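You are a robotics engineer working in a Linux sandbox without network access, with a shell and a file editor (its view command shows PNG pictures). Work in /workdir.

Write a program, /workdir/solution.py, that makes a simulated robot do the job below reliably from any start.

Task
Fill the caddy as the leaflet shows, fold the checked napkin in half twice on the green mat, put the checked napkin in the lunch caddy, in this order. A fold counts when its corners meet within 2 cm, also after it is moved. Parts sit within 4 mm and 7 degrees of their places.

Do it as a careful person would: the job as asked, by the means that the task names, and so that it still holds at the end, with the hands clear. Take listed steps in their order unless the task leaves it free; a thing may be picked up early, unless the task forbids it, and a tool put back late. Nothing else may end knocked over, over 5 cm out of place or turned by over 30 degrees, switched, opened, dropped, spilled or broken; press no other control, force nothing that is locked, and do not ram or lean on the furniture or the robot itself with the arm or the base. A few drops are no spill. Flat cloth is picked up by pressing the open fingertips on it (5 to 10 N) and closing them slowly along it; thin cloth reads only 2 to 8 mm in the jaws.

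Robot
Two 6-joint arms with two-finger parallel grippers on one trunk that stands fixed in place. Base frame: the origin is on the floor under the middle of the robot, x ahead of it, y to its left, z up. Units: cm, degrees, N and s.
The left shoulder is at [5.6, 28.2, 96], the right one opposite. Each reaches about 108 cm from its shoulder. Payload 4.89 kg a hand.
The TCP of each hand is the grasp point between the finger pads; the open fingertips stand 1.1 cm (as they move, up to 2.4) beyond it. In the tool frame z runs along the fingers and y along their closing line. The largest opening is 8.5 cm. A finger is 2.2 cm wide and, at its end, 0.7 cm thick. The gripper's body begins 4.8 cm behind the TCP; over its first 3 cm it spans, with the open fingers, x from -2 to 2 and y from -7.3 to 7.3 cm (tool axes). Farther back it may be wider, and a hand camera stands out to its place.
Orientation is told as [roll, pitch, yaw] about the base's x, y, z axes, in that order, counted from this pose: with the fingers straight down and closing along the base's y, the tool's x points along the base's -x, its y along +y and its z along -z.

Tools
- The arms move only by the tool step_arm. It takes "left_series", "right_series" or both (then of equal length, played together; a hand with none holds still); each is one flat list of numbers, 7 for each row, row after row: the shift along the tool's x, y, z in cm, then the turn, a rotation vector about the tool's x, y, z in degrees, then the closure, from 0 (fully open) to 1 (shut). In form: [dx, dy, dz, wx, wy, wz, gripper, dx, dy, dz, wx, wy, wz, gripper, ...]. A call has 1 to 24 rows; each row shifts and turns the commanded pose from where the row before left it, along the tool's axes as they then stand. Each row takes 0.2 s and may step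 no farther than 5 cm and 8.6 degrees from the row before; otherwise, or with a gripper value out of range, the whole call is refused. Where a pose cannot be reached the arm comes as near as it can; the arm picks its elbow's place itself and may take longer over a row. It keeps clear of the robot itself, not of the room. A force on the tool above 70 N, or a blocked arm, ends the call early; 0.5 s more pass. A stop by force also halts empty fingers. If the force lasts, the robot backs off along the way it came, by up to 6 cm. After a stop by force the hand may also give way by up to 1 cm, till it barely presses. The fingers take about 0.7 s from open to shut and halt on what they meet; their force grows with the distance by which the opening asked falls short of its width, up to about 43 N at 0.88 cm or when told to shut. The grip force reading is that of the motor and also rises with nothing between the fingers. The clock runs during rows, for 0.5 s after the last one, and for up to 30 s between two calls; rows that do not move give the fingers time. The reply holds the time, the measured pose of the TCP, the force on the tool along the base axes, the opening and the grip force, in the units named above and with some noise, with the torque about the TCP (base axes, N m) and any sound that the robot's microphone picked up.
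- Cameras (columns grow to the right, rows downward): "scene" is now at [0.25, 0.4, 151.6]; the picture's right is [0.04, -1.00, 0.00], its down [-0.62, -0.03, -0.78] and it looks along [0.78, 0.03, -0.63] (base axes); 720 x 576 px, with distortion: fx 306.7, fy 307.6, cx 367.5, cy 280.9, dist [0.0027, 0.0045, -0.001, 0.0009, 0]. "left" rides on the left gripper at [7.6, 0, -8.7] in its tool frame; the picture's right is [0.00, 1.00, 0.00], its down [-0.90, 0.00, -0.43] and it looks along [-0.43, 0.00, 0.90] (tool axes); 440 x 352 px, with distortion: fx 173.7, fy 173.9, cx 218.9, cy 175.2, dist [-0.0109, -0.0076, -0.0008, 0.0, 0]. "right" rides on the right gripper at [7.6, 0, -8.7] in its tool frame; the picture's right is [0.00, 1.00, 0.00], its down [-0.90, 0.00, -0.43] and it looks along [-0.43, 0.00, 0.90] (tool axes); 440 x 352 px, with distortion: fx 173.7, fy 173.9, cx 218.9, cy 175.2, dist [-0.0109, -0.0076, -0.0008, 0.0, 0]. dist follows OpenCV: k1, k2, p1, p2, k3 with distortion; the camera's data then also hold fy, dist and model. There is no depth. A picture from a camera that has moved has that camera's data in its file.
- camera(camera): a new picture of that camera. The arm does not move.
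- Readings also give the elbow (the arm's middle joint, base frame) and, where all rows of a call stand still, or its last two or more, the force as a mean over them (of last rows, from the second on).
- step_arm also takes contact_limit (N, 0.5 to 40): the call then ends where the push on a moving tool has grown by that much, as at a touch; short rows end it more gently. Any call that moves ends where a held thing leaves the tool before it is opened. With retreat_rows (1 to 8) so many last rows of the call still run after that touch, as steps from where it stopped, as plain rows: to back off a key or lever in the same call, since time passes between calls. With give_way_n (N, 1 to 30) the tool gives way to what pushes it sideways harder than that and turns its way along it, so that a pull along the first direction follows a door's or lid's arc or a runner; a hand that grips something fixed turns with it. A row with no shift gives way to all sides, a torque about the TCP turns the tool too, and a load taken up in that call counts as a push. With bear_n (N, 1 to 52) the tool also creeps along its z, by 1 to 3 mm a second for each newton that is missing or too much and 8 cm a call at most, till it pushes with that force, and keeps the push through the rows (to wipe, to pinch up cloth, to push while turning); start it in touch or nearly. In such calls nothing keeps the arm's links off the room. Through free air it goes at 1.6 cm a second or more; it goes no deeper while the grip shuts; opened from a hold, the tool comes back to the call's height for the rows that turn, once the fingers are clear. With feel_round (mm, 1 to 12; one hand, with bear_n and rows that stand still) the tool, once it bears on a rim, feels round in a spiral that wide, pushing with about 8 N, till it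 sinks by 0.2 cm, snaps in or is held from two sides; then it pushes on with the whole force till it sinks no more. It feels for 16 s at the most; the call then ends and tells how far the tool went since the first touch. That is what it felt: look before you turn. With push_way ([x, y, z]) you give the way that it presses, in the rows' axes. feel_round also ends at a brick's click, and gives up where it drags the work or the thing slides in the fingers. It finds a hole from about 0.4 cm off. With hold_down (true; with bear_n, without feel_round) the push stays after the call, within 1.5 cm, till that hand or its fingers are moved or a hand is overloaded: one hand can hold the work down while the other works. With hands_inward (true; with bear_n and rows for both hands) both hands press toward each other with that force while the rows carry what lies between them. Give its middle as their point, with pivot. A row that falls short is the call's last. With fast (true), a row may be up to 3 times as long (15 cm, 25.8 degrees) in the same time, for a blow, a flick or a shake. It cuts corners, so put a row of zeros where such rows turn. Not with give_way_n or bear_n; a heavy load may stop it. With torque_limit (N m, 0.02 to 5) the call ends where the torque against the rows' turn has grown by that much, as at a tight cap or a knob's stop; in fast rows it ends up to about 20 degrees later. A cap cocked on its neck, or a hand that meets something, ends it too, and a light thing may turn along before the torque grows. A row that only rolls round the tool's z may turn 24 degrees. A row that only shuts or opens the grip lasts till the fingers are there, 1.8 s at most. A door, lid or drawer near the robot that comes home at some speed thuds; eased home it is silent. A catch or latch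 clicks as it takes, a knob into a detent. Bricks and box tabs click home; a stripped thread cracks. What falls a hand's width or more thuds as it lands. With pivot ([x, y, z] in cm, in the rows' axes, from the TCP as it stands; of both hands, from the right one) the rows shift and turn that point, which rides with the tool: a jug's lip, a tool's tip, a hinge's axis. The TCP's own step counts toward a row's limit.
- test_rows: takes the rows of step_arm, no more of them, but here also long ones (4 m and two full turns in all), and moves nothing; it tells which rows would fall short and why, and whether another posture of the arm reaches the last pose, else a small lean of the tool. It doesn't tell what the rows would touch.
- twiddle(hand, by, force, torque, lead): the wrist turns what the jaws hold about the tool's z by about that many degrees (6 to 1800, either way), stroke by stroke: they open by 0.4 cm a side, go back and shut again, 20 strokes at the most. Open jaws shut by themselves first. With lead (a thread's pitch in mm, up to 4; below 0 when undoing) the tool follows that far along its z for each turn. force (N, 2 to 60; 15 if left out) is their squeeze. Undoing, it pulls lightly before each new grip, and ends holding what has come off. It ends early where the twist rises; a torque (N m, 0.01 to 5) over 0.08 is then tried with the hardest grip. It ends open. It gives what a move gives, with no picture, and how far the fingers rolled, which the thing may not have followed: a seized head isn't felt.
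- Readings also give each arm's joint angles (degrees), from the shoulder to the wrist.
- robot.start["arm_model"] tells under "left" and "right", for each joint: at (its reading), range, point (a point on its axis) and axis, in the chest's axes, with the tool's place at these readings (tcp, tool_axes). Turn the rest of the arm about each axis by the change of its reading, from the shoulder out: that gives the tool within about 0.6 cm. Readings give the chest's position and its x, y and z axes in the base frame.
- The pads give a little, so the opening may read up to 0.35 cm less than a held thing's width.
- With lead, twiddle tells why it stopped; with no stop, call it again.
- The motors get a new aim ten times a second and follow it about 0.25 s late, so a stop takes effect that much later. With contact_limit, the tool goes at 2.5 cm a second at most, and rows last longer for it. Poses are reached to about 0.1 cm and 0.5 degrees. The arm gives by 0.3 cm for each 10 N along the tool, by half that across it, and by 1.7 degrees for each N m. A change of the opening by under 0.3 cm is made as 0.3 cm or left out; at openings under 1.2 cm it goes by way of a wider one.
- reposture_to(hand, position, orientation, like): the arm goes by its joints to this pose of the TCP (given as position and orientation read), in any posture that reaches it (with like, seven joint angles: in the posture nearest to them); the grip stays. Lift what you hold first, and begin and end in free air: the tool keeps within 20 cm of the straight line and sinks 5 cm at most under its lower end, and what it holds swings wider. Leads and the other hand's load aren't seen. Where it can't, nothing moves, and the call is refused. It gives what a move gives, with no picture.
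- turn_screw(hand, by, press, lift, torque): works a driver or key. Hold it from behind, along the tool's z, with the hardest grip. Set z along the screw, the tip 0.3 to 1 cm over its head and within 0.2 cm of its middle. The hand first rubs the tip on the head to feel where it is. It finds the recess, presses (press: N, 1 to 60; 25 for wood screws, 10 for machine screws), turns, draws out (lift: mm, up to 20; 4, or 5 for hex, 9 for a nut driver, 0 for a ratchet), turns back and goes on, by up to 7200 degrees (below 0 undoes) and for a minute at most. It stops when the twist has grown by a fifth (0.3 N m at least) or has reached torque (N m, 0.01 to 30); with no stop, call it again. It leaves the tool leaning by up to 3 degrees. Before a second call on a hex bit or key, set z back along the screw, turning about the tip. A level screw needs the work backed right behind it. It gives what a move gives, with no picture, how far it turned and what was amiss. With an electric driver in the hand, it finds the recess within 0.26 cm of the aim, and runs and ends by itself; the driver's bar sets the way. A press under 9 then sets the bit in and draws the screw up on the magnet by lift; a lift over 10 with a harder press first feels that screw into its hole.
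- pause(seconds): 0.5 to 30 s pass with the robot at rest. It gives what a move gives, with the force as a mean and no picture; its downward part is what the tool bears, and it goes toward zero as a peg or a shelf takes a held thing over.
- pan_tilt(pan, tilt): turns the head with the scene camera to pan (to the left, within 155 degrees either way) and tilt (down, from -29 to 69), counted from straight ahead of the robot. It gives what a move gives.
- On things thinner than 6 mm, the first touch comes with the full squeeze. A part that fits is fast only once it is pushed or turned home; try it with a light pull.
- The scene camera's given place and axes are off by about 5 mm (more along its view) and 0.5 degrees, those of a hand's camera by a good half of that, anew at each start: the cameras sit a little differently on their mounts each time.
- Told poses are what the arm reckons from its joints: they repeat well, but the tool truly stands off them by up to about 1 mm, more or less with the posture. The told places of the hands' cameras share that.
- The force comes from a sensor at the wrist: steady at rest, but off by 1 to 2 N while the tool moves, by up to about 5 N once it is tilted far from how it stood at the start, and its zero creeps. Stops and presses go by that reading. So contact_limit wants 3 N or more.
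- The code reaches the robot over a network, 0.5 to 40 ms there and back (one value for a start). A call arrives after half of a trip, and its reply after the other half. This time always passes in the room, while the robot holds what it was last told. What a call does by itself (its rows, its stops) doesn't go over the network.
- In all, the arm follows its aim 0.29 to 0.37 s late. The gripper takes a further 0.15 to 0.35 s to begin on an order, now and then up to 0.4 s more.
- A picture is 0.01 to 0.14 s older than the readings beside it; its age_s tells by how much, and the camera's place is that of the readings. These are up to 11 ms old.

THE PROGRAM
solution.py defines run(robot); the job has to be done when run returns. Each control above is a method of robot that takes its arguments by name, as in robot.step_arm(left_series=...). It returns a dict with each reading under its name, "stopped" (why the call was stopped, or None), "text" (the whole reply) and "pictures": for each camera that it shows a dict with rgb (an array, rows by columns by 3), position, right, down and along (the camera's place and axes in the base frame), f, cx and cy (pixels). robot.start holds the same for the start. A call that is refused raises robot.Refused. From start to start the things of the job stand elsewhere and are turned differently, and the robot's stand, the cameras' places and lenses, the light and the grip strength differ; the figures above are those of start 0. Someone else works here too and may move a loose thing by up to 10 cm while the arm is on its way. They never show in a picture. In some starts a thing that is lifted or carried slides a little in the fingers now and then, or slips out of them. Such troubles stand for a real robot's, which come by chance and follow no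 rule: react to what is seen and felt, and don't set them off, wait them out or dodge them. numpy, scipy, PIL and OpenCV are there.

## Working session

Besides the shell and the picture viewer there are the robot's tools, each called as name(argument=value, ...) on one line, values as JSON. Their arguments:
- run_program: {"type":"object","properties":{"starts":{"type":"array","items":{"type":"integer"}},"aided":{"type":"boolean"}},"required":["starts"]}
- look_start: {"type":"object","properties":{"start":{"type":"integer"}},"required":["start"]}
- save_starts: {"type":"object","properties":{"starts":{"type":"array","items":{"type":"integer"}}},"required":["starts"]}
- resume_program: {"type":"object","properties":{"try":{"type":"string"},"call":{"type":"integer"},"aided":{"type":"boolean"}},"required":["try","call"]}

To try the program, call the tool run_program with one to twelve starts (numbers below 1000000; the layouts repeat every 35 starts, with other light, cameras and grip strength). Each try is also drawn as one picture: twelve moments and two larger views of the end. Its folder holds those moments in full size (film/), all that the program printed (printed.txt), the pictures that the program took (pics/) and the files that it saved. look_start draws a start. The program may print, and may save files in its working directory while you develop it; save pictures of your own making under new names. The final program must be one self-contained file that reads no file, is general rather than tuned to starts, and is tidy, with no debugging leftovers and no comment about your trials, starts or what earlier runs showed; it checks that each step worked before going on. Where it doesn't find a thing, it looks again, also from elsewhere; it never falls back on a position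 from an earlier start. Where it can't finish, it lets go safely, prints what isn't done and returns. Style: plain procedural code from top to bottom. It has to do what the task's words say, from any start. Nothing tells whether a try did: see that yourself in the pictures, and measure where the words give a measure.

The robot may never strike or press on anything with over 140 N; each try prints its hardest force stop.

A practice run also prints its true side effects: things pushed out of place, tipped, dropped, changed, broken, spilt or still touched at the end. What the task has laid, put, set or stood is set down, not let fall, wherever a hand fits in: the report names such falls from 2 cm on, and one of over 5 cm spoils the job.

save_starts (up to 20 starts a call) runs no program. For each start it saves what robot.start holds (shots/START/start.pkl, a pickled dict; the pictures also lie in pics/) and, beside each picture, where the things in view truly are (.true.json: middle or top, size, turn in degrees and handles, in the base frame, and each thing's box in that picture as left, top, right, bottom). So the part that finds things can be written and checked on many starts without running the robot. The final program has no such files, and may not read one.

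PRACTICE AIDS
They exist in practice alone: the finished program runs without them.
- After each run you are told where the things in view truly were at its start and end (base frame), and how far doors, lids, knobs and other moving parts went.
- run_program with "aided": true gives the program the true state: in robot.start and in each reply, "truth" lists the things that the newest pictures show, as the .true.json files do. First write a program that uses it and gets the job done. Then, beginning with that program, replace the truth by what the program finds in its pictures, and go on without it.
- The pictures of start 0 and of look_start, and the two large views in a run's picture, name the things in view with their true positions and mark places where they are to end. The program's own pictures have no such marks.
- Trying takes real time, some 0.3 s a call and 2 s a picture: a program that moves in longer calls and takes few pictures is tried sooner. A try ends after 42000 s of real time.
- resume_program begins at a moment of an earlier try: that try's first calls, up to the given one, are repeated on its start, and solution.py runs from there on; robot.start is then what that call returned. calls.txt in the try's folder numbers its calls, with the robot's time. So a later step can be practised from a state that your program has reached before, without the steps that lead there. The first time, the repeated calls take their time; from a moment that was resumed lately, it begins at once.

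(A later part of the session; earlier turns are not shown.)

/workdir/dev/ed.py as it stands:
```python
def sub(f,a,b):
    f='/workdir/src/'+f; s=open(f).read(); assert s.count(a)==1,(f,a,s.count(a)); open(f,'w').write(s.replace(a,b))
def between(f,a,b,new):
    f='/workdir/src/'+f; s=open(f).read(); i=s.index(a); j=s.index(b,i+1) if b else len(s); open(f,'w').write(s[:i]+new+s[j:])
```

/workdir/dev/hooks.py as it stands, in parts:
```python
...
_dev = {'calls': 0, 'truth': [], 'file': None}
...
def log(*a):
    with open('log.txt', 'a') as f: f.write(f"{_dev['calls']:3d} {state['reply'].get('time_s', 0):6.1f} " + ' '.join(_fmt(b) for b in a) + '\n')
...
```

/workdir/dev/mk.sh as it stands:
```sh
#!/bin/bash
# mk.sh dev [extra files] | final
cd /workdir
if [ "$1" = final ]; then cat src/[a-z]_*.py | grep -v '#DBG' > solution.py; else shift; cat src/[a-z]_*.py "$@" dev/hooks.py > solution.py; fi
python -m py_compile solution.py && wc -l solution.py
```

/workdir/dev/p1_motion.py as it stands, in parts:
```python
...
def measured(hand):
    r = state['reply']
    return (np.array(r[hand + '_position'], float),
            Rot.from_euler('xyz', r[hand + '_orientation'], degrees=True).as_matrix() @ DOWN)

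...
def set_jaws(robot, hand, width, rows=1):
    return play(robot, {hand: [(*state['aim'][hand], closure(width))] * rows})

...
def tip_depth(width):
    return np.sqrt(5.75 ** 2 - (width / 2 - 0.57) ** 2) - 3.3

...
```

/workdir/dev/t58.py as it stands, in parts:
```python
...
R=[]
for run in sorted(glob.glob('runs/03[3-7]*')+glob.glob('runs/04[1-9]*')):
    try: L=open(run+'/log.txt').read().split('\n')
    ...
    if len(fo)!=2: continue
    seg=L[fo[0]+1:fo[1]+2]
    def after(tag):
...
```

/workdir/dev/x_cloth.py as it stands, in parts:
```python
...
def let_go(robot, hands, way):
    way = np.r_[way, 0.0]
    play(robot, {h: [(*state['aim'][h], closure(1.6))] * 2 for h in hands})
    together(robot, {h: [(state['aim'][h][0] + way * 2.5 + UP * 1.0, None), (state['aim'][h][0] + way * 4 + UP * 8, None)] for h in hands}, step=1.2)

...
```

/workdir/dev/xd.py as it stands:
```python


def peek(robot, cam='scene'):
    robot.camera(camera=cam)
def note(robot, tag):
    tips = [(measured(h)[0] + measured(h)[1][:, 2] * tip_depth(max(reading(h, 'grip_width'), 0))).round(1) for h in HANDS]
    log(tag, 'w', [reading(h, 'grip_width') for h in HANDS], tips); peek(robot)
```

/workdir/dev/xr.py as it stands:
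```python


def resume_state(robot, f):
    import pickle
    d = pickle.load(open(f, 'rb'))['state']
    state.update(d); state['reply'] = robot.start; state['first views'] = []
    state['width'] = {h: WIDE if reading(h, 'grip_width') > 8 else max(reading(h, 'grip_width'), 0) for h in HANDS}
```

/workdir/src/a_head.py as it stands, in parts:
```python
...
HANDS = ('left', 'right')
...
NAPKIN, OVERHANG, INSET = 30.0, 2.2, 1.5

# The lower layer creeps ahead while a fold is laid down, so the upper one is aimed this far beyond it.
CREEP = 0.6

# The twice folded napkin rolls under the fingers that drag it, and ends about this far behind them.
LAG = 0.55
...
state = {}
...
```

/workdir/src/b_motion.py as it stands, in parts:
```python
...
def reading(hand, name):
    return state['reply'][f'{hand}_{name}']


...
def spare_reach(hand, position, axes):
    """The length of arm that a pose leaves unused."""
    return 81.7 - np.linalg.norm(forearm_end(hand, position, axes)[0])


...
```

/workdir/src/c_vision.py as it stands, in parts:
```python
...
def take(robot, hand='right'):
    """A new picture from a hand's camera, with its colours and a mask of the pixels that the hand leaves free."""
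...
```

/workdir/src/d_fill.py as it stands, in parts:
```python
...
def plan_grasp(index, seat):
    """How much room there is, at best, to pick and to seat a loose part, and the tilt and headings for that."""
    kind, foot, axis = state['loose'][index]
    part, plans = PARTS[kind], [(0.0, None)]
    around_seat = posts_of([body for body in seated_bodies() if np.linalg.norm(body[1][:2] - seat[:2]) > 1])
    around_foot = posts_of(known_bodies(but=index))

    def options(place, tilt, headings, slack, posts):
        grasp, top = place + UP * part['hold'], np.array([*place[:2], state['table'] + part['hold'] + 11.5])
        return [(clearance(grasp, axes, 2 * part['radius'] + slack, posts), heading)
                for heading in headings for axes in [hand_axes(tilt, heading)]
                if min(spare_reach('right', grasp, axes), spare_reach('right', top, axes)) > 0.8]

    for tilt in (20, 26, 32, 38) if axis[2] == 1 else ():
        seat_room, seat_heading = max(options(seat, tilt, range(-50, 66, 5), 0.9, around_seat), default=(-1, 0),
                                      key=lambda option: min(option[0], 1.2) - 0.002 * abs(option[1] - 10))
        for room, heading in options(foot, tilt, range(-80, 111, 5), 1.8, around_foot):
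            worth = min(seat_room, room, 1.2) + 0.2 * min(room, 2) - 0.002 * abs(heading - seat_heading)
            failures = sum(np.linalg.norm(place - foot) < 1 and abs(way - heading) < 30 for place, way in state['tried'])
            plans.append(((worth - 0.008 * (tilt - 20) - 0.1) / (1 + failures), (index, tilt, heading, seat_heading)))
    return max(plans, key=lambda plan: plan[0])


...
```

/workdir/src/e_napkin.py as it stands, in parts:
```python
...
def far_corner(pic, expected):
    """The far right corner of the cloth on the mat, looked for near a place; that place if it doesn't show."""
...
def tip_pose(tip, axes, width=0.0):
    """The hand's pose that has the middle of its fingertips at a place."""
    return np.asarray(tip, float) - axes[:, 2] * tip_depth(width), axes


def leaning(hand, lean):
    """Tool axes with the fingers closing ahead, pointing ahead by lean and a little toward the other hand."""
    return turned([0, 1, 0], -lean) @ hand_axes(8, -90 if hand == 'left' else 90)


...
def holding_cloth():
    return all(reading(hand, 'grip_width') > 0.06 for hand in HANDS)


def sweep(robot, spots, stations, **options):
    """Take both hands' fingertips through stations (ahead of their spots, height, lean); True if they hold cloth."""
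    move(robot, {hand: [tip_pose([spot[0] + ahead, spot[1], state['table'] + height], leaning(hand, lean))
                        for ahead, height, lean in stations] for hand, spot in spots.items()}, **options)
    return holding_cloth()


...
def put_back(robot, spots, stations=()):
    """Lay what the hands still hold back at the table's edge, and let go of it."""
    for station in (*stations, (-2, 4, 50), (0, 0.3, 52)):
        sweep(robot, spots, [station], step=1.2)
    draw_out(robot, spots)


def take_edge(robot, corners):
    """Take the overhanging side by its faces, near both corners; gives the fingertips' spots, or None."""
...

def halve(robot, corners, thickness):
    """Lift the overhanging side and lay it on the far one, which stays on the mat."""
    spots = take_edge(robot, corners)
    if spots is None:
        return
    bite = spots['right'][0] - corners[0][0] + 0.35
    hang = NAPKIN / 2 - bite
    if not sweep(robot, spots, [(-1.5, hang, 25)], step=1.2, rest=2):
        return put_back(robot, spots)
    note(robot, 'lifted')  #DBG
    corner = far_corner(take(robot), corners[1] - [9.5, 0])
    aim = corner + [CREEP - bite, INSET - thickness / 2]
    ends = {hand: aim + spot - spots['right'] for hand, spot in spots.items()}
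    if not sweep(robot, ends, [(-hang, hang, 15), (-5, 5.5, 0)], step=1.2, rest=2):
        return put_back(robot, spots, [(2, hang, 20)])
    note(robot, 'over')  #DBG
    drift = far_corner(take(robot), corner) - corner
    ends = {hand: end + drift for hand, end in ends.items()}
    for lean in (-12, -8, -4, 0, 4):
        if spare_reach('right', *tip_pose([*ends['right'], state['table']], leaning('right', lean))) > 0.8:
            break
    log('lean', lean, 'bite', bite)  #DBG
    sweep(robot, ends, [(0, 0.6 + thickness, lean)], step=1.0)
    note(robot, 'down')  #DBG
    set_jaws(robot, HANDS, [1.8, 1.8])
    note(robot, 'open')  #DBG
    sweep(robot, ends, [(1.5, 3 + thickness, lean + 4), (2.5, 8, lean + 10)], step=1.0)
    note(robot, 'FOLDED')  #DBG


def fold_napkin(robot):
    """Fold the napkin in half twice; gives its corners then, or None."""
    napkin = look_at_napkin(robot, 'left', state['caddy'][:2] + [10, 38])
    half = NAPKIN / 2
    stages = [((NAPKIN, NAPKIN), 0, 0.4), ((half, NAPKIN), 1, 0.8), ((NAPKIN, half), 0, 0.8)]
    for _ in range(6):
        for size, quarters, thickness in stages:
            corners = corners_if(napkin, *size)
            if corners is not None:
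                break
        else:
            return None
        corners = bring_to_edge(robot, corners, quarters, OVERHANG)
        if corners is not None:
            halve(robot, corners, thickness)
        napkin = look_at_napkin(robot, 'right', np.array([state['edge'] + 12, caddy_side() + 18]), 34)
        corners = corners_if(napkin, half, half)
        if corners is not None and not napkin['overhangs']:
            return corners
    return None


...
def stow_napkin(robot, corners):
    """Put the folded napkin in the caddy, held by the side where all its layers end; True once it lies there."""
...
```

```bash
cd /workdir && cat > dev/xc.py <<'EOF'


def truth_xy():
    c = np.array([t for t in _dev['truth'] if t['name'] == 'checked napkin'][0]['own_corners'])
    return c


def run(robot):
    CASES = {747.6: (1039, 397, 2.15), 428.3: (614, 238, 1.79), 487.4: (610, 266, 1.73), 543.2: (605, 288, 1.95)}
    s, n, bite = CASES[min(CASES, key=lambda t: abs(t - robot.start['time_s']))]
    resume_state(robot, f'/workdir/runs/042_start{s}/c{n:03d}.pkl')
    state['width'] = {h: 0 for h in HANDS}
    tips = {h: measured(h)[0] + measured(h)[1][:, 2] * tip_depth(0) for h in HANDS}
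    spots = {h: tips[h][:2] + [1.5, 0] for h in HANDS}
    hang = 15 - bite
    pic = take(robot); c = truth_xy(); lo = np.argsort(c[:, 2])[:2]; up = np.argsort(c[:, 2])[2:]
    corner = c[lo].mean(0)[:2]
    for name, path in VARIANTS:
        corner = far_corner(take(robot), corner)
        aim = corner + [-bite, INSET - 0.4]
        ends = {hand: aim + spot - spots['right'] for hand, spot in spots.items()}
        sweep(robot, ends, [(-hang, hang, 15), (-5, 5.5, 0)], step=1.2, rest=2)
        out = []
        for leg in [None] + path:
            if leg: sweep(robot, ends, leg, step=1.0, rest=2)
            seen = far_corner(take(robot), corner); c = truth_xy()
            if leg is None: base = c[lo, 0].mean(); ends = {h: e + seen - corner for h, e in ends.items()}; corner = seen
            out.append('%.1f (seen %+.1f%s)' % (c[lo, 0].mean() - base, seen[0] - c[lo, 0].mean(), '!' if seen is corner and leg else ''))
        print(name, *out, 'dy', (c[lo] - c[up]).mean(0)[1].round(1), 'w', [reading(h, 'grip_width') for h in HANDS])
        sweep(robot, ends, [(-1, 5, 0), (-hang, hang, 15)], step=1.2)
        sweep(robot, spots, [(-1.5, hang, 25)], step=1.2, rest=2)
        if not holding_cloth(): break
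        take(robot); corner = truth_xy()[lo].min(0)[:2]


VARIANTS = [('high', [[(0, 5.5, -12)], [(0, 3.2, -12)], [(0, 1.4, -12)]]),
            ('base', [[(-2.5, 3.45, -6)], [(-1.25, 2.4, -9)], [(0, 1.4, -12)]]),
            ('mid', [[(-1.5, 4.2, -8)], [(0, 3.6, -12)], [(0, 1.4, -12)]]),
            ('base1', [[(0, 1.4, -12)]]),
            ('high1', [[(0, 5.5, -12), (0, 1.4, -12)]])]
EOF
dev/mk.sh dev dev/xd.py dev/xr.py dev/xc.py
```

```text
1750 solution.py
```

resume_program(try="042_start614", call=236, aided=true)

```text
start 614: the program ran to its end; ended at 500 s after 53 calls; force stops 0; side effects: lc napkin is still touched; picture: runs/043_start614/film.png
truly, at the start (base frame, cm): salt shaker middle [72.1, 3.1, 77.3], turned -113.0 degrees; pepper shaker middle [90.9, 6.3, 77.3], turned -103.0 degrees; dill shaker middle [79.6, 11.3, 77.3], turned -95.0 degrees; match safe middle [69.0, -37.5, 77.8], turned -89.0 degrees; oil bottle middle [80.7, -31.0, 78.8], turned -86.0 degrees; enamel cup middle [71.4, 11.3, 76.5], turned -104.0 degrees; enamel cup middle [80.2, 3.5, 76.5], turned -83.0 degrees; enamel cup middle [69.5, -30.4, 76.5], turned -91.0 degrees; enamel cup middle [77.3, -39.0, 76.5], turned -95.0 degrees; checked napkin middle [92.0, 28.9, 74.0], its own corners [[77.0, 43.8, 74.2], [77.0, 14.0, 74.0], [107.0, 13.9, 74.0], [107.0, 44.0, 74.0]], 100% lying open; green mat top [102.5, -1.5, 74.0], turned -90.0 degrees; lunch caddy top [74.2, -13.0, 74.6], turned -90.0 degrees; lunch caddy middle [80.5, -13.0, 76.0], turned -90.0 degrees
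truly, at the end (base frame, cm): salt shaker middle [88.5, -4.9, 77.9], turned -147.0 degrees; pepper shaker middle [88.5, -10.3, 77.9], turned -104.0 degrees; dill shaker middle [88.4, -15.7, 77.9], turned -94.0 degrees; match safe middle [88.5, -21.1, 78.4], turned -89.0 degrees; oil bottle middle [94.4, -20.5, 79.4], turned -84.0 degrees; enamel cup middle [94.6, -13.0, 77.1], turned -79.0 degrees; enamel cup middle [94.6, -13.0, 81.2], turned -88.0 degrees; enamel cup middle [94.6, -5.7, 81.2], turned -31.0 degrees; enamel cup middle [94.5, -5.6, 77.1], turned -95.0 degrees; checked napkin middle [61.6, 12.8, 78.5], its own corners [[72.4, 5.2, 74.1], [55.8, 6.4, 88.8], [55.8, 5.7, 88.8], [72.3, 4.6, 74.0]], 31% lying open; green mat top [102.5, -1.5, 74.0], turned -90.0 degrees; lunch caddy top [74.2, -13.0, 74.6], turned -90.0 degrees; lunch caddy middle [80.5, -13.0, 76.0], turned -90.0 degrees
high 0.0 (seen -0.1) 1.4 (seen +0.2) 1.5 (seen -0.0) 1.5 (seen -0.0) dy -0.8 w [0.15, 0.15]
base 0.0 (seen +0.0) 0.0 (seen +0.0) 0.1 (seen +0.2) 0.3 (seen -0.3!) dy 0.2 w [0.15, 0.15]
mid 0.0 (seen +0.0) 0.0 (seen +0.1) 0.0 (seen +0.1) 0.0 (seen +0.0!) dy 0.4 w [0.15, 0.15]
base1 0.0 (seen +0.0) 0.4 (seen -0.4!) dy 0.2 w [0.15, 0.15]
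high1 0.0 (seen +0.0) 0.1 (seen -0.1!) dy 0.4 w [0.15, 0.15]
```

```bash
cd /workdir && sed -e 's/seg=L\[fo\[0\]+1:fo\[1\]+2\]/seg=L[:fo[0]+2]/' -e "s/glob.glob('runs\/03\[3-7\]\*')+//" dev/t58.py > dev/t59.py && python dev/t59.py | tail -12
```

```text
042_start611   [  8.0   0.0   0.2   1.7   0.0   0.3   3.3   1.2  -0.3   2.0 -12.0  20.4   7.8]
042_start612   [  7.5  -0.0   0.4   2.0   0.0   0.5   3.5   1.3  -0.3   2.1 -12.0  20.4   7.9]
042_start613   [ 9.2  0.0  0.1  2.0  0.0  0.2  2.8  1.5 -0.5  1.5 -8.0 20.1  7.2]
042_start614   [  9.2   0.0   0.2   1.9   0.0   0.2   2.7   1.2  -0.5   1.7 -12.0  20.4   7.2]
042_start615   [  6.5   0.0   0.3   1.8   0.0   0.3   3.0   1.2  -0.3   1.9 -12.0  20.3   7.7]
042_start616   [  9.2  -0.1   0.5   2.6   0.0   0.3   3.0   1.5  -0.6   1.6 -12.0  19.8   7.5]
042_start617   [  9.0  -0.1   0.4   2.4   0.1   0.5   2.8   1.8  -0.2   1.6 -12.0  20.4   7.3]
pull, creep1, measerr, creep2, creep3, up-tip, upz, up-meas, RESULT, bite, lean, x, overz
[  8.73  -0.01   0.27   1.99   0.01   0.33   3.00   1.36  -0.36   1.74 -11.76  20.21   7.50]
[ 0.79  0.04  0.14  0.22  0.03  0.10  0.23  0.16  0.12  0.17  0.94  0.21  0.24]
[np.float64(-0.36), np.float64(0.27), np.float64(-0.14), np.float64(-0.41), np.float64(-0.35), np.float64(0.31), np.float64(0.53), np.float64(0.24), np.float64(1.0), np.float64(0.5), np.float64(-0.18), np.float64(0.42), np.float64(0.52)]
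[np.float64(0.3), np.float64(-0.67), np.float64(0.71), np.float64(1.0), np.float64(0.51), np.float64(0.11), np.float64(-0.25), np.float64(0.55), np.float64(-0.41), np.float64(-0.53), np.float64(0.01), np.float64(-0.45), np.float64(-0.32)]
```

```bash
cd /workdir && for a in "612 299" "613 276" "614 222"; do set -- $a; awk -v n=$2 '$1>=n-3 && $1<=n+2' runs/042_start$1/log.txt | grep -v "true nap" | cut -c1-120; echo; done
```

```text
299  547.6 STOP stopped in row 3 (left hand): the held thing left the tool; the commanded pose is now the measured one

276  502.9 STOP stopped in row 3 (left hand): the held thing left the tool; the commanded pose is now the measured one

222  403.5 STOP stopped in row 3 (left hand): the held thing left the tool; the commanded pose is now the measured one
```

```bash
cd /workdir && for a in "612 299" "613 276" "614 222"; do set -- $a; awk -v n=$2 '$1>=n-6 && $1<=n+5' runs/042_start$1/log.txt | cut -c1-150; echo; done
```

```text
294  536.5 pressed (71.41 12.76 75.24) (-1.40 0.10 8.70)
299  547.6 STOP stopped in row 3 (left hand): the held thing left the tool; the commanded pose is now the measured one
303  555.0    true napkin ((57.00 20.00 74.10) (56.40 20.30 74.10) (56.60 20.50 75.40) (57.30 20.40 73.90)) top 75.70 open 0.26 pairs 0.54 1.33 all 1.
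303  555.0 napkin ([11.1 15.7] 1.00 0.26 True) ((60.70 4.90) (71.80 4.90) (71.80 20.80) (60.70 20.50))

271  491.9 pressed (70.47 23.33 75.25) (-2.20 0.70 8.00)
276  502.9 STOP stopped in row 3 (left hand): the held thing left the tool; the commanded pose is now the measured one
280  510.2    true napkin ((56.80 30.40 73.80) (56.30 30.90 73.90) (56.50 31.40 74.10) (56.90 31.00 73.80)) top 76.30 open 0.26 pairs 0.61 0.57 all 1.
280  510.2 napkin ([10.87 15.67] 1.00 0.22 True) ((60.60 16.00) (71.30 16.00) (71.60 31.80) (60.60 31.50))

217  394.9 pressed (71.20 18.12 75.14) (-2.50 0.50 10.10)
222  403.5 STOP stopped in row 3 (left hand): the held thing left the tool; the commanded pose is now the measured one
226  410.7    true napkin ((86.00 6.30 74.10) (56.60 6.30 73.90) (56.50 5.60 73.60) (86.40 6.00 74.00)) top 75.00 open 0.52 pairs 0.51 0.77 all 29.91
226  410.7 napkin ([25.8  15.24] 1.00 0.41 True) ((60.60 5.40) (86.40 6.00) (86.20 21.10) (60.40 20.80))
```

```bash
cd /workdir && python - <<'EOF'
exec(open('/workdir/dev/ed.py').read())
between('e_napkin.py','def halve(robot','def fold_napkin','''def halve(robot, corners, thickness):
    """Lift the overhanging side and lay it on the far one, following that as it creeps ahead on the mat."""
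    spots = take_edge(robot, corners)
    if spots is None:
        return
    bite = spots['right'][0] - corners[0][0]
    hang = NAPKIN / 2 - bite - 0.35
    if not sweep(robot, spots, [(-1.5, hang, 25)], step=1.2, rest=2):
        return put_back(robot, spots)
    note(robot, 'lifted')  #DBG
    corner = corners[1] - [9.5, 0]
    for ahead, height in ((-4, 5.5), (0, 5.5), (0, 3.2), (0, 0.6 + thickness)):
        corner = far_corner(take(robot), corner)
        aim = corner + [-bite - UNFURL, INSET - thickness / 2]
        ends = {hand: aim + spot - spots['right'] for hand, spot in spots.items()}
        for lean in (-12, -8, -4, 0, 4):
            if spare_reach('right', *tip_pose([*aim, state['table'] + height], leaning('right', lean))) > 0.8:
                break
        stations = [(-hang, hang, 15), (ahead, height, 0)] if ahead else [(0, height, lean)]
        if not sweep(robot, ends, stations, step=1.2, rest=2) and ahead:
            return put_back(robot, spots, [(2, hang, 20)])
        if ahead: note(robot, 'over')  #DBG
    log('lean', lean, 'bite', bite)  #DBG
    note(robot, 'down')  #DBG
    set_jaws(robot, HANDS, [1.8, 1.8])
    note(robot, 'open')  #DBG
    sweep(robot, ends, [(1.5, 3 + thickness, lean + 4), (2.5, 8, lean + 10)], step=1.0)
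    note(robot, 'FOLDED')  #DBG


''')
between('a_head.py','# The lower layer creeps ahead','# The twice folded','''# A side that is let go unfurls this much farther than it reached into the jaws.
UNFURL = 0.9

''')
sub('d_fill.py',"failures = sum(np.linalg.norm(place - foot) < 1 and abs(way - heading) < 30 for place, way in state['tried'])","failures = sum(np.linalg.norm(spot - foot) < 1 and abs(way - heading) < 30 for spot, way in state['tried'])")
EOF
cat > dev/xn.py <<'EOF'


def run(robot):
    import glob, pickle
    t = robot.start['time_s']
    for log_file in sorted(glob.glob('/workdir/runs/042_*/log.txt')):
        for line in open(log_file):
            if 'table edge' in line and abs(float(line.split()[1]) - t) < 3:
                folder = log_file[:-8]; n = int(line.split()[0])
    f = min(f for f in glob.glob(folder + '/c*.pkl') if int(f[-7:-4]) > n)
    resume_state(robot, f)
    state['width']['right'] = 0
    corners = fold_napkin(robot)
    print(folder, corners is not None and stow_napkin(robot, corners))
    let_go(robot)
EOF
dev/mk.sh dev dev/xd.py dev/xr.py dev/xn.py; grep "table edge" runs/042_*/log.txt | cut -c1-60
```

```text
1725 solution.py
runs/042_start1039/log.txt:327  634.0 mat edge 64.87 table e
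runs/042_start600/log.txt:199  367.2 mat edge 59.86 table ed
runs/042_start605/log.txt:218  426.9 mat edge 64.92 table ed
runs/042_start609/log.txt:167  327.1 mat edge 59.87 table ed
runs/042_start610/log.txt:184  353.2 mat edge 60.15 table ed
runs/042_start611/log.txt:169  318.9 mat edge 60.11 table ed
runs/042_start612/log.txt:192  367.4 mat edge 60.10 table ed
runs/042_start613/log.txt:181  347.4 mat edge 59.80 table ed
runs/042_start614/log.txt:168  318.3 mat edge 60.11 table ed
runs/042_start615/log.txt:167  334.5 mat edge 59.96 table ed
runs/042_start616/log.txt:170  329.4 mat edge 60.13 table ed
runs/042_start617/log.txt:173  332.2 mat edge 60.12 table ed
```

resume_program(try="042_start614", call=169, aided=true)

```text
start 614: the program ran to its end; ended at 544 s after 142 calls; force stops 0; side effects: none; picture: runs/044_start614/film.png
truly, at the start (base frame, cm): salt shaker middle [72.1, 3.1, 77.3], turned -113.0 degrees; pepper shaker middle [90.9, 6.3, 77.3], turned -103.0 degrees; dill shaker middle [79.6, 11.3, 77.3], turned -95.0 degrees; match safe middle [69.0, -37.5, 77.8], turned -89.0 degrees; oil bottle middle [80.7, -31.0, 78.8], turned -86.0 degrees; enamel cup middle [71.4, 11.3, 76.5], turned -104.0 degrees; enamel cup middle [80.2, 3.5, 76.5], turned -83.0 degrees; enamel cup middle [69.5, -30.4, 76.5], turned -91.0 degrees; enamel cup middle [77.3, -39.0, 76.5], turned -95.0 degrees; checked napkin middle [92.0, 28.9, 74.0], its own corners [[77.0, 43.8, 74.2], [77.0, 14.0, 74.0], [107.0, 13.9, 74.0], [107.0, 44.0, 74.0]], 100% lying open; green mat top [102.5, -1.5, 74.0], turned -90.0 degrees; lunch caddy top [74.2, -13.0, 74.6], turned -90.0 degrees; lunch caddy middle [80.5, -13.0, 76.0], turned -90.0 degrees
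truly, at the end (base frame, cm): salt shaker middle [88.5, -4.9, 77.9], turned -147.0 degrees; pepper shaker middle [88.5, -10.3, 77.9], turned -104.0 degrees; dill shaker middle [88.4, -15.7, 77.9], turned -94.0 degrees; match safe middle [88.5, -21.1, 78.4], turned -89.0 degrees; oil bottle middle [94.4, -20.5, 79.4], turned -84.0 degrees; enamel cup middle [94.6, -13.0, 77.1], turned -79.0 degrees; enamel cup middle [94.6, -13.0, 81.2], turned -88.0 degrees; enamel cup middle [94.6, -5.7, 81.2], turned -31.0 degrees; enamel cup middle [94.5, -5.6, 77.1], turned -95.0 degrees; checked napkin middle [73.5, -12.8, 74.9], its own corners [[67.6, -6.2, 74.7], [67.3, -6.1, 74.7], [67.3, -4.9, 74.6], [67.5, -5.6, 74.6]], 25% lying open; green mat top [102.5, -1.5, 74.0], turned -90.0 degrees; lunch caddy top [74.2, -13.0, 74.6], turned -90.0 degrees; lunch caddy middle [80.5, -13.0, 76.0], turned -90.0 degrees; nylon washer middle [94.0, 52.0, 76.9], turned 180.0 degrees; wing nut middle [94.0, 47.0, 76.9], turned -10.0 degrees; axle spacer middle [94.0, 57.0, 76.7], turned 180.0 degrees
/workdir/runs/042_start614 True
```

```bash
cd /workdir; grep -E 'true napkin|far corner|FOLDED|lifted|taken|down|over|STOP|pressed' runs/044_start614/log.txt | cut -c1-135 | awk '{k=$0; sub(/^ *[0-9]+ +/,"",k); if(k!=p)print; p=k}'
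```

```text
  4  327.7    true napkin ((77.00 43.80 74.20) (77.00 14.00 74.00) (107.00 13.90 74.00) (107.00 44.00 74.00)) top 74.40 open 1.00 pairs
  7  331.1    true napkin ((77.00 43.80 74.20) (77.00 14.00 74.00) (107.00 13.90 74.00) (107.00 44.00 74.00)) top 74.40 open 1.00 pairs
 10  336.1 pressed (84.36 28.53 75.10) (-2.40 0.40 9.50)
 16  348.5    true napkin ((56.30 33.40 74.10) (56.70 3.60 73.70) (86.70 4.00 74.00) (86.30 34.00 74.00)) top 74.40 open 1.00 pairs 30.
 19  354.4    true napkin ((56.30 33.40 74.10) (56.70 3.60 73.70) (86.70 4.00 74.00) (86.30 34.00 74.00)) top 74.40 open 1.00 pairs 30.
 22  358.3    true napkin ((56.30 33.40 74.10) (56.70 3.60 73.70) (86.70 4.00 74.00) (86.30 34.00 74.00)) top 74.40 open 1.00 pairs 30.
 23  361.8 taken w (0.15 0.15) ([57.6 32.1 74.2] [57.9  5.1 74. ])
 24  361.8    true napkin ((56.30 33.30 75.30) (56.60 3.70 75.00) (85.50 3.40 74.00) (85.70 33.40 74.00)) top 75.30 open 1.00 pairs 29.
 26  366.0 lifted w (0.15 0.15) ([56.1 32.1 87.5] [56.4  5.  87.3])
 27  366.0    true napkin ((55.50 33.30 89.10) (55.80 3.70 88.70) (76.30 3.40 74.00) (76.40 33.40 74.00)) top 89.20 open 0.72 pairs 25.
 28  366.0 far corner 76.30 3.41 49 36
 29  370.1 over w (0.15 0.15) ([69.9 31.8 79.5] [70.2  4.7 79.5])
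 30  370.1    true napkin ((69.90 33.00 81.10) (70.20 3.30 81.00) (76.60 3.40 74.00) (76.00 33.40 74.00)) top 81.20 open 0.53 pairs 9.3
 31  370.1 far corner 76.50 3.26 50 37
 33  372.1    true napkin ((74.50 32.80 81.10) (74.70 3.20 81.00) (79.00 3.10 74.00) (78.50 33.10 74.00)) top 81.20 open 0.53 pairs 8.1
 33  372.1 far corner 78.95 2.81 50 37
 35  373.8    true napkin ((76.90 32.40 78.80) (77.10 2.70 78.60) (80.20 2.70 74.00) (79.80 32.70 74.00)) top 78.80 open 0.52 pairs 5.6
 35  373.8 far corner 80.05 2.51 43 37
 36  375.5 down w (0.15 0.15) ([77.6 30.9 75. ] [77.9  3.9 75. ])
 37  375.5    true napkin ((78.00 32.10 76.60) (78.20 2.50 76.50) (80.60 2.50 74.00) (80.50 32.50 74.00)) top 76.60 open 0.53 pairs 3.6
 39  377.1    true napkin ((78.60 31.60 76.90) (78.70 2.90 76.20) (80.60 2.40 74.00) (80.50 32.40 74.00)) top 76.90 open 0.53 pairs 3.5
 40  379.6 FOLDED w (1.82 1.82) ([80.1 30.8 82. ] [80.4  3.8 82. ])
 41  379.6    true napkin ((80.00 32.10 74.50) (79.40 2.40 74.10) (80.60 2.40 74.00) (80.50 32.40 74.00)) top 74.70 open 0.53 pairs 0.7
 46  386.2    true napkin ((80.00 32.10 74.50) (79.40 2.40 74.10) (80.60 2.40 74.00) (80.50 32.40 74.00)) top 74.70 open 0.53 pairs 0.7
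 49  392.2    true napkin ((80.00 32.10 74.50) (79.40 2.40 74.10) (80.60 2.40 74.00) (80.50 32.40 74.00)) top 74.70 open 0.53 pairs 0.7
 52  397.1 pressed (73.06 17.29 75.13) (-0.60 0.60 9.50)
 57  405.5 STOP stopped in row 3 (left hand): the held thing left the tool; the commanded pose is now the measured one
 61  412.7    true napkin ((86.10 6.40 74.50) (56.50 6.90 73.80) (56.50 5.70 73.80) (86.50 6.00 74.00)) top 74.70 open 0.52 pairs 0.75 
 64  418.7    true napkin ((86.10 6.40 74.50) (56.50 6.90 73.80) (56.50 5.70 73.80) (86.50 6.00 74.00)) top 74.70 open 0.52 pairs 0.75 
 67  422.6    true napkin ((86.10 6.40 74.50) (56.50 6.90 73.80) (56.50 5.70 73.80) (86.50 6.00 74.00)) top 74.70 open 0.52 pairs 0.75 
 68  426.1 taken w (0.19 0.19) ([57.8 19.4 74.3] [57.9  7.1 74.3])
 69  426.1    true napkin ((85.50 6.40 74.60) (56.40 6.90 75.40) (56.50 5.80 75.30) (85.80 5.90 74.00)) top 75.60 open 0.51 pairs 0.84 
 71  430.3 lifted w (0.15 0.15) ([56.3 19.4 87.3] [56.4  7.1 87.4])
 72  430.3    true napkin ((76.20 6.00 74.60) (55.70 6.90 89.00) (55.60 5.80 89.00) (76.30 5.40 74.00)) top 89.10 open 0.36 pairs 0.85 
 73  430.3 far corner 76.49 5.29 46 33
 74  434.6 over w (0.15 0.15) ([70.1 18.7 79.5] [70.2  6.3 79.4])
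 75  434.6    true napkin ((76.60 6.20 74.60) (70.20 6.20 81.10) (70.20 5.00 81.20) (76.80 5.60 74.00)) top 81.40 open 0.28 pairs 0.87 
 76  434.6 far corner 76.69 5.29 49 36
 78  436.6    true napkin ((77.10 6.30 74.60) (74.90 6.30 81.20) (74.80 5.10 81.30) (77.20 5.60 74.00)) top 81.30 open 0.25 pairs 0.93 
 78  436.6 far corner 78.09 5.29 18 28
 80  438.1    true napkin ((77.10 6.30 74.60) (74.80 6.20 78.80) (74.80 5.10 78.90) (77.20 5.60 74.00)) top 79.10 open 0.25 pairs 0.93 
 80  438.1 far corner 77.04 5.29 35 35
 81  439.7 down w (0.15 0.15) ([74.6 18.7 75.4] [74.8  6.4 75.4])
 82  439.7    true napkin ((77.00 6.30 74.10) (75.20 6.20 77.10) (75.20 5.10 77.20) (77.00 5.60 74.00)) top 77.20 open 0.25 pairs 0.71 
 84  441.1    true napkin ((77.00 6.30 74.10) (75.80 6.50 77.10) (75.80 5.50 77.40) (77.00 5.60 74.00)) top 77.40 open 0.25 pairs 0.71 
 85  443.5 FOLDED w (1.75 1.75) ([77.1 18.6 82. ] [77.3  6.4 82.1])
 86  443.5    true napkin ((77.00 6.30 74.10) (77.40 6.20 75.50) (77.30 5.20 75.40) (77.00 5.60 74.00)) top 76.40 open 0.26 pairs 0.71 
 91  450.8    true napkin ((77.00 6.30 74.10) (77.40 6.20 75.50) (77.30 5.20 75.40) (77.00 5.60 74.00)) top 76.40 open 0.26 pairs 0.71 
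 94  459.1    true napkin ((77.00 6.30 74.10) (77.40 6.20 75.50) (77.30 5.20 75.40) (77.00 5.60 74.00)) top 76.40 open 0.26 pairs 0.71 
 97  464.1 pressed (70.45 12.58 75.20) (-2.00 1.10 8.40)
102  474.7 STOP stopped in row 3 (left hand): the held thing left the tool; the commanded pose is now the measured one
106  481.9    true napkin ((57.40 19.70 74.00) (56.80 19.90 74.10) (56.90 20.90 73.90) (57.50 20.40 74.00)) top 76.60 open 0.27 pairs 0
109  487.9    true napkin ((57.40 19.70 74.00) (56.80 19.90 74.10) (56.90 20.90 73.90) (57.50 20.40 74.00)) top 76.60 open 0.27 pairs 0
112  492.9 pressed (64.19 13.02 75.22) (-0.20 0.20 8.70)
118  502.4    true napkin ((56.80 20.20 73.60) (56.20 20.30 73.60) (56.20 21.30 73.70) (56.80 20.80 73.60)) top 76.00 open 0.26 pairs 0
121  508.3    true napkin ((56.80 20.20 73.60) (56.20 20.30 73.60) (56.20 21.30 73.70) (56.80 20.80 73.60)) top 76.00 open 0.26 pairs 0
124  512.2    true napkin ((56.80 20.20 73.60) (56.20 20.30 73.60) (56.20 21.30 73.70) (56.80 20.80 73.60)) top 76.00 open 0.26 pairs 0
125  515.6 taken w (0.23 0.19) ([57.9 19.5 74.3] [57.9  6.9 74.2])
126  515.6    true napkin ((56.80 20.00 75.10) (56.30 20.10 75.50) (56.30 21.20 75.60) (56.80 20.60 75.10)) top 76.10 open 0.24 pairs 0
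128  520.9 lifted w (0.19 0.19) ([60.5 19.6 93. ] [60.5  6.9 93.1])
129  520.9    true napkin ((60.00 20.10 94.40) (59.90 20.20 95.00) (59.90 21.30 95.00) (60.00 20.70 94.40)) top 95.80 open 0.07 pairs 0
131  525.7 over w (0.19 0.19) ([82.6 -6.8 93. ] [ 82.8 -19.4  93. ])
132  525.7    true napkin ((82.20 -6.30 94.40) (82.00 -6.20 95.00) (82.10 -5.10 95.00) (82.20 -5.70 94.40)) top 95.80 open 0.06 pairs 0
133  530.9 down w (0.19 0.19) ([69.6 -6.8 76. ] [ 69.6 -19.5  76. ])
134  530.9    true napkin ((69.20 -6.30 77.40) (68.90 -6.20 77.90) (69.00 -5.10 77.90) (69.10 -5.70 77.30)) top 78.70 open 0.21 pairs 0
137  535.1    true napkin ((67.60 -6.20 74.70) (67.30 -6.10 74.70) (67.30 -4.90 74.60) (67.50 -5.60 74.60)) top 76.80 open 0.25 pairs 0
142  543.7    true napkin ((67.60 -6.20 74.70) (67.30 -6.10 74.70) (67.30 -4.90 74.60) (67.50 -5.60 74.60)) top 76.80 open 0.25 pairs 0
```

```bash
cd /workdir && python - <<'EOF'
exec(open('/workdir/dev/ed.py').read())
sub('e_napkin.py','''    for ahead, height in ((-4, 5.5), (0, 5.5), (0, 3.2), (0, 0.6 + thickness)):
        corner = far_corner(take(robot), corner)
        aim = corner + [-bite - UNFURL, INSET - thickness / 2]
''','''    for ahead, height in ((-4.5, 5.5), (-1.5, 3.5), (0, 3.0), (0, 0.6 + thickness)):
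        last, corner = corner, far_corner(take(robot), corner)
        creep = np.clip(corner[0] - last[0], 0, 1.2)
        aim = corner + [creep / 2 - bite - UNFURL, INSET - thickness / 2]
''')
sub('e_napkin.py','''        stations = [(-hang, hang, 15), (ahead, height, 0)] if ahead else [(0, height, lean)]
        if not sweep(robot, ends, stations, step=1.2, rest=2) and ahead:
            return put_back(robot, spots, [(2, hang, 20)])
        if ahead: note(robot, 'over')  #DBG
''','''        if height < 5:
            sweep(robot, ends, [(ahead, height, lean)], step=1.0, rest=2)
        elif not sweep(robot, ends, [(-hang, hang, 15), (ahead, height, 0)], step=1.2, rest=2):
            return put_back(robot, spots, [(2, hang, 20)])
        if height > 5: note(robot, 'over')  #DBG
''')
EOF
dev/mk.sh dev dev/xd.py && awk 'length>120 && !/#DBG/' src/*.py
```

```text
1705 solution.py
```

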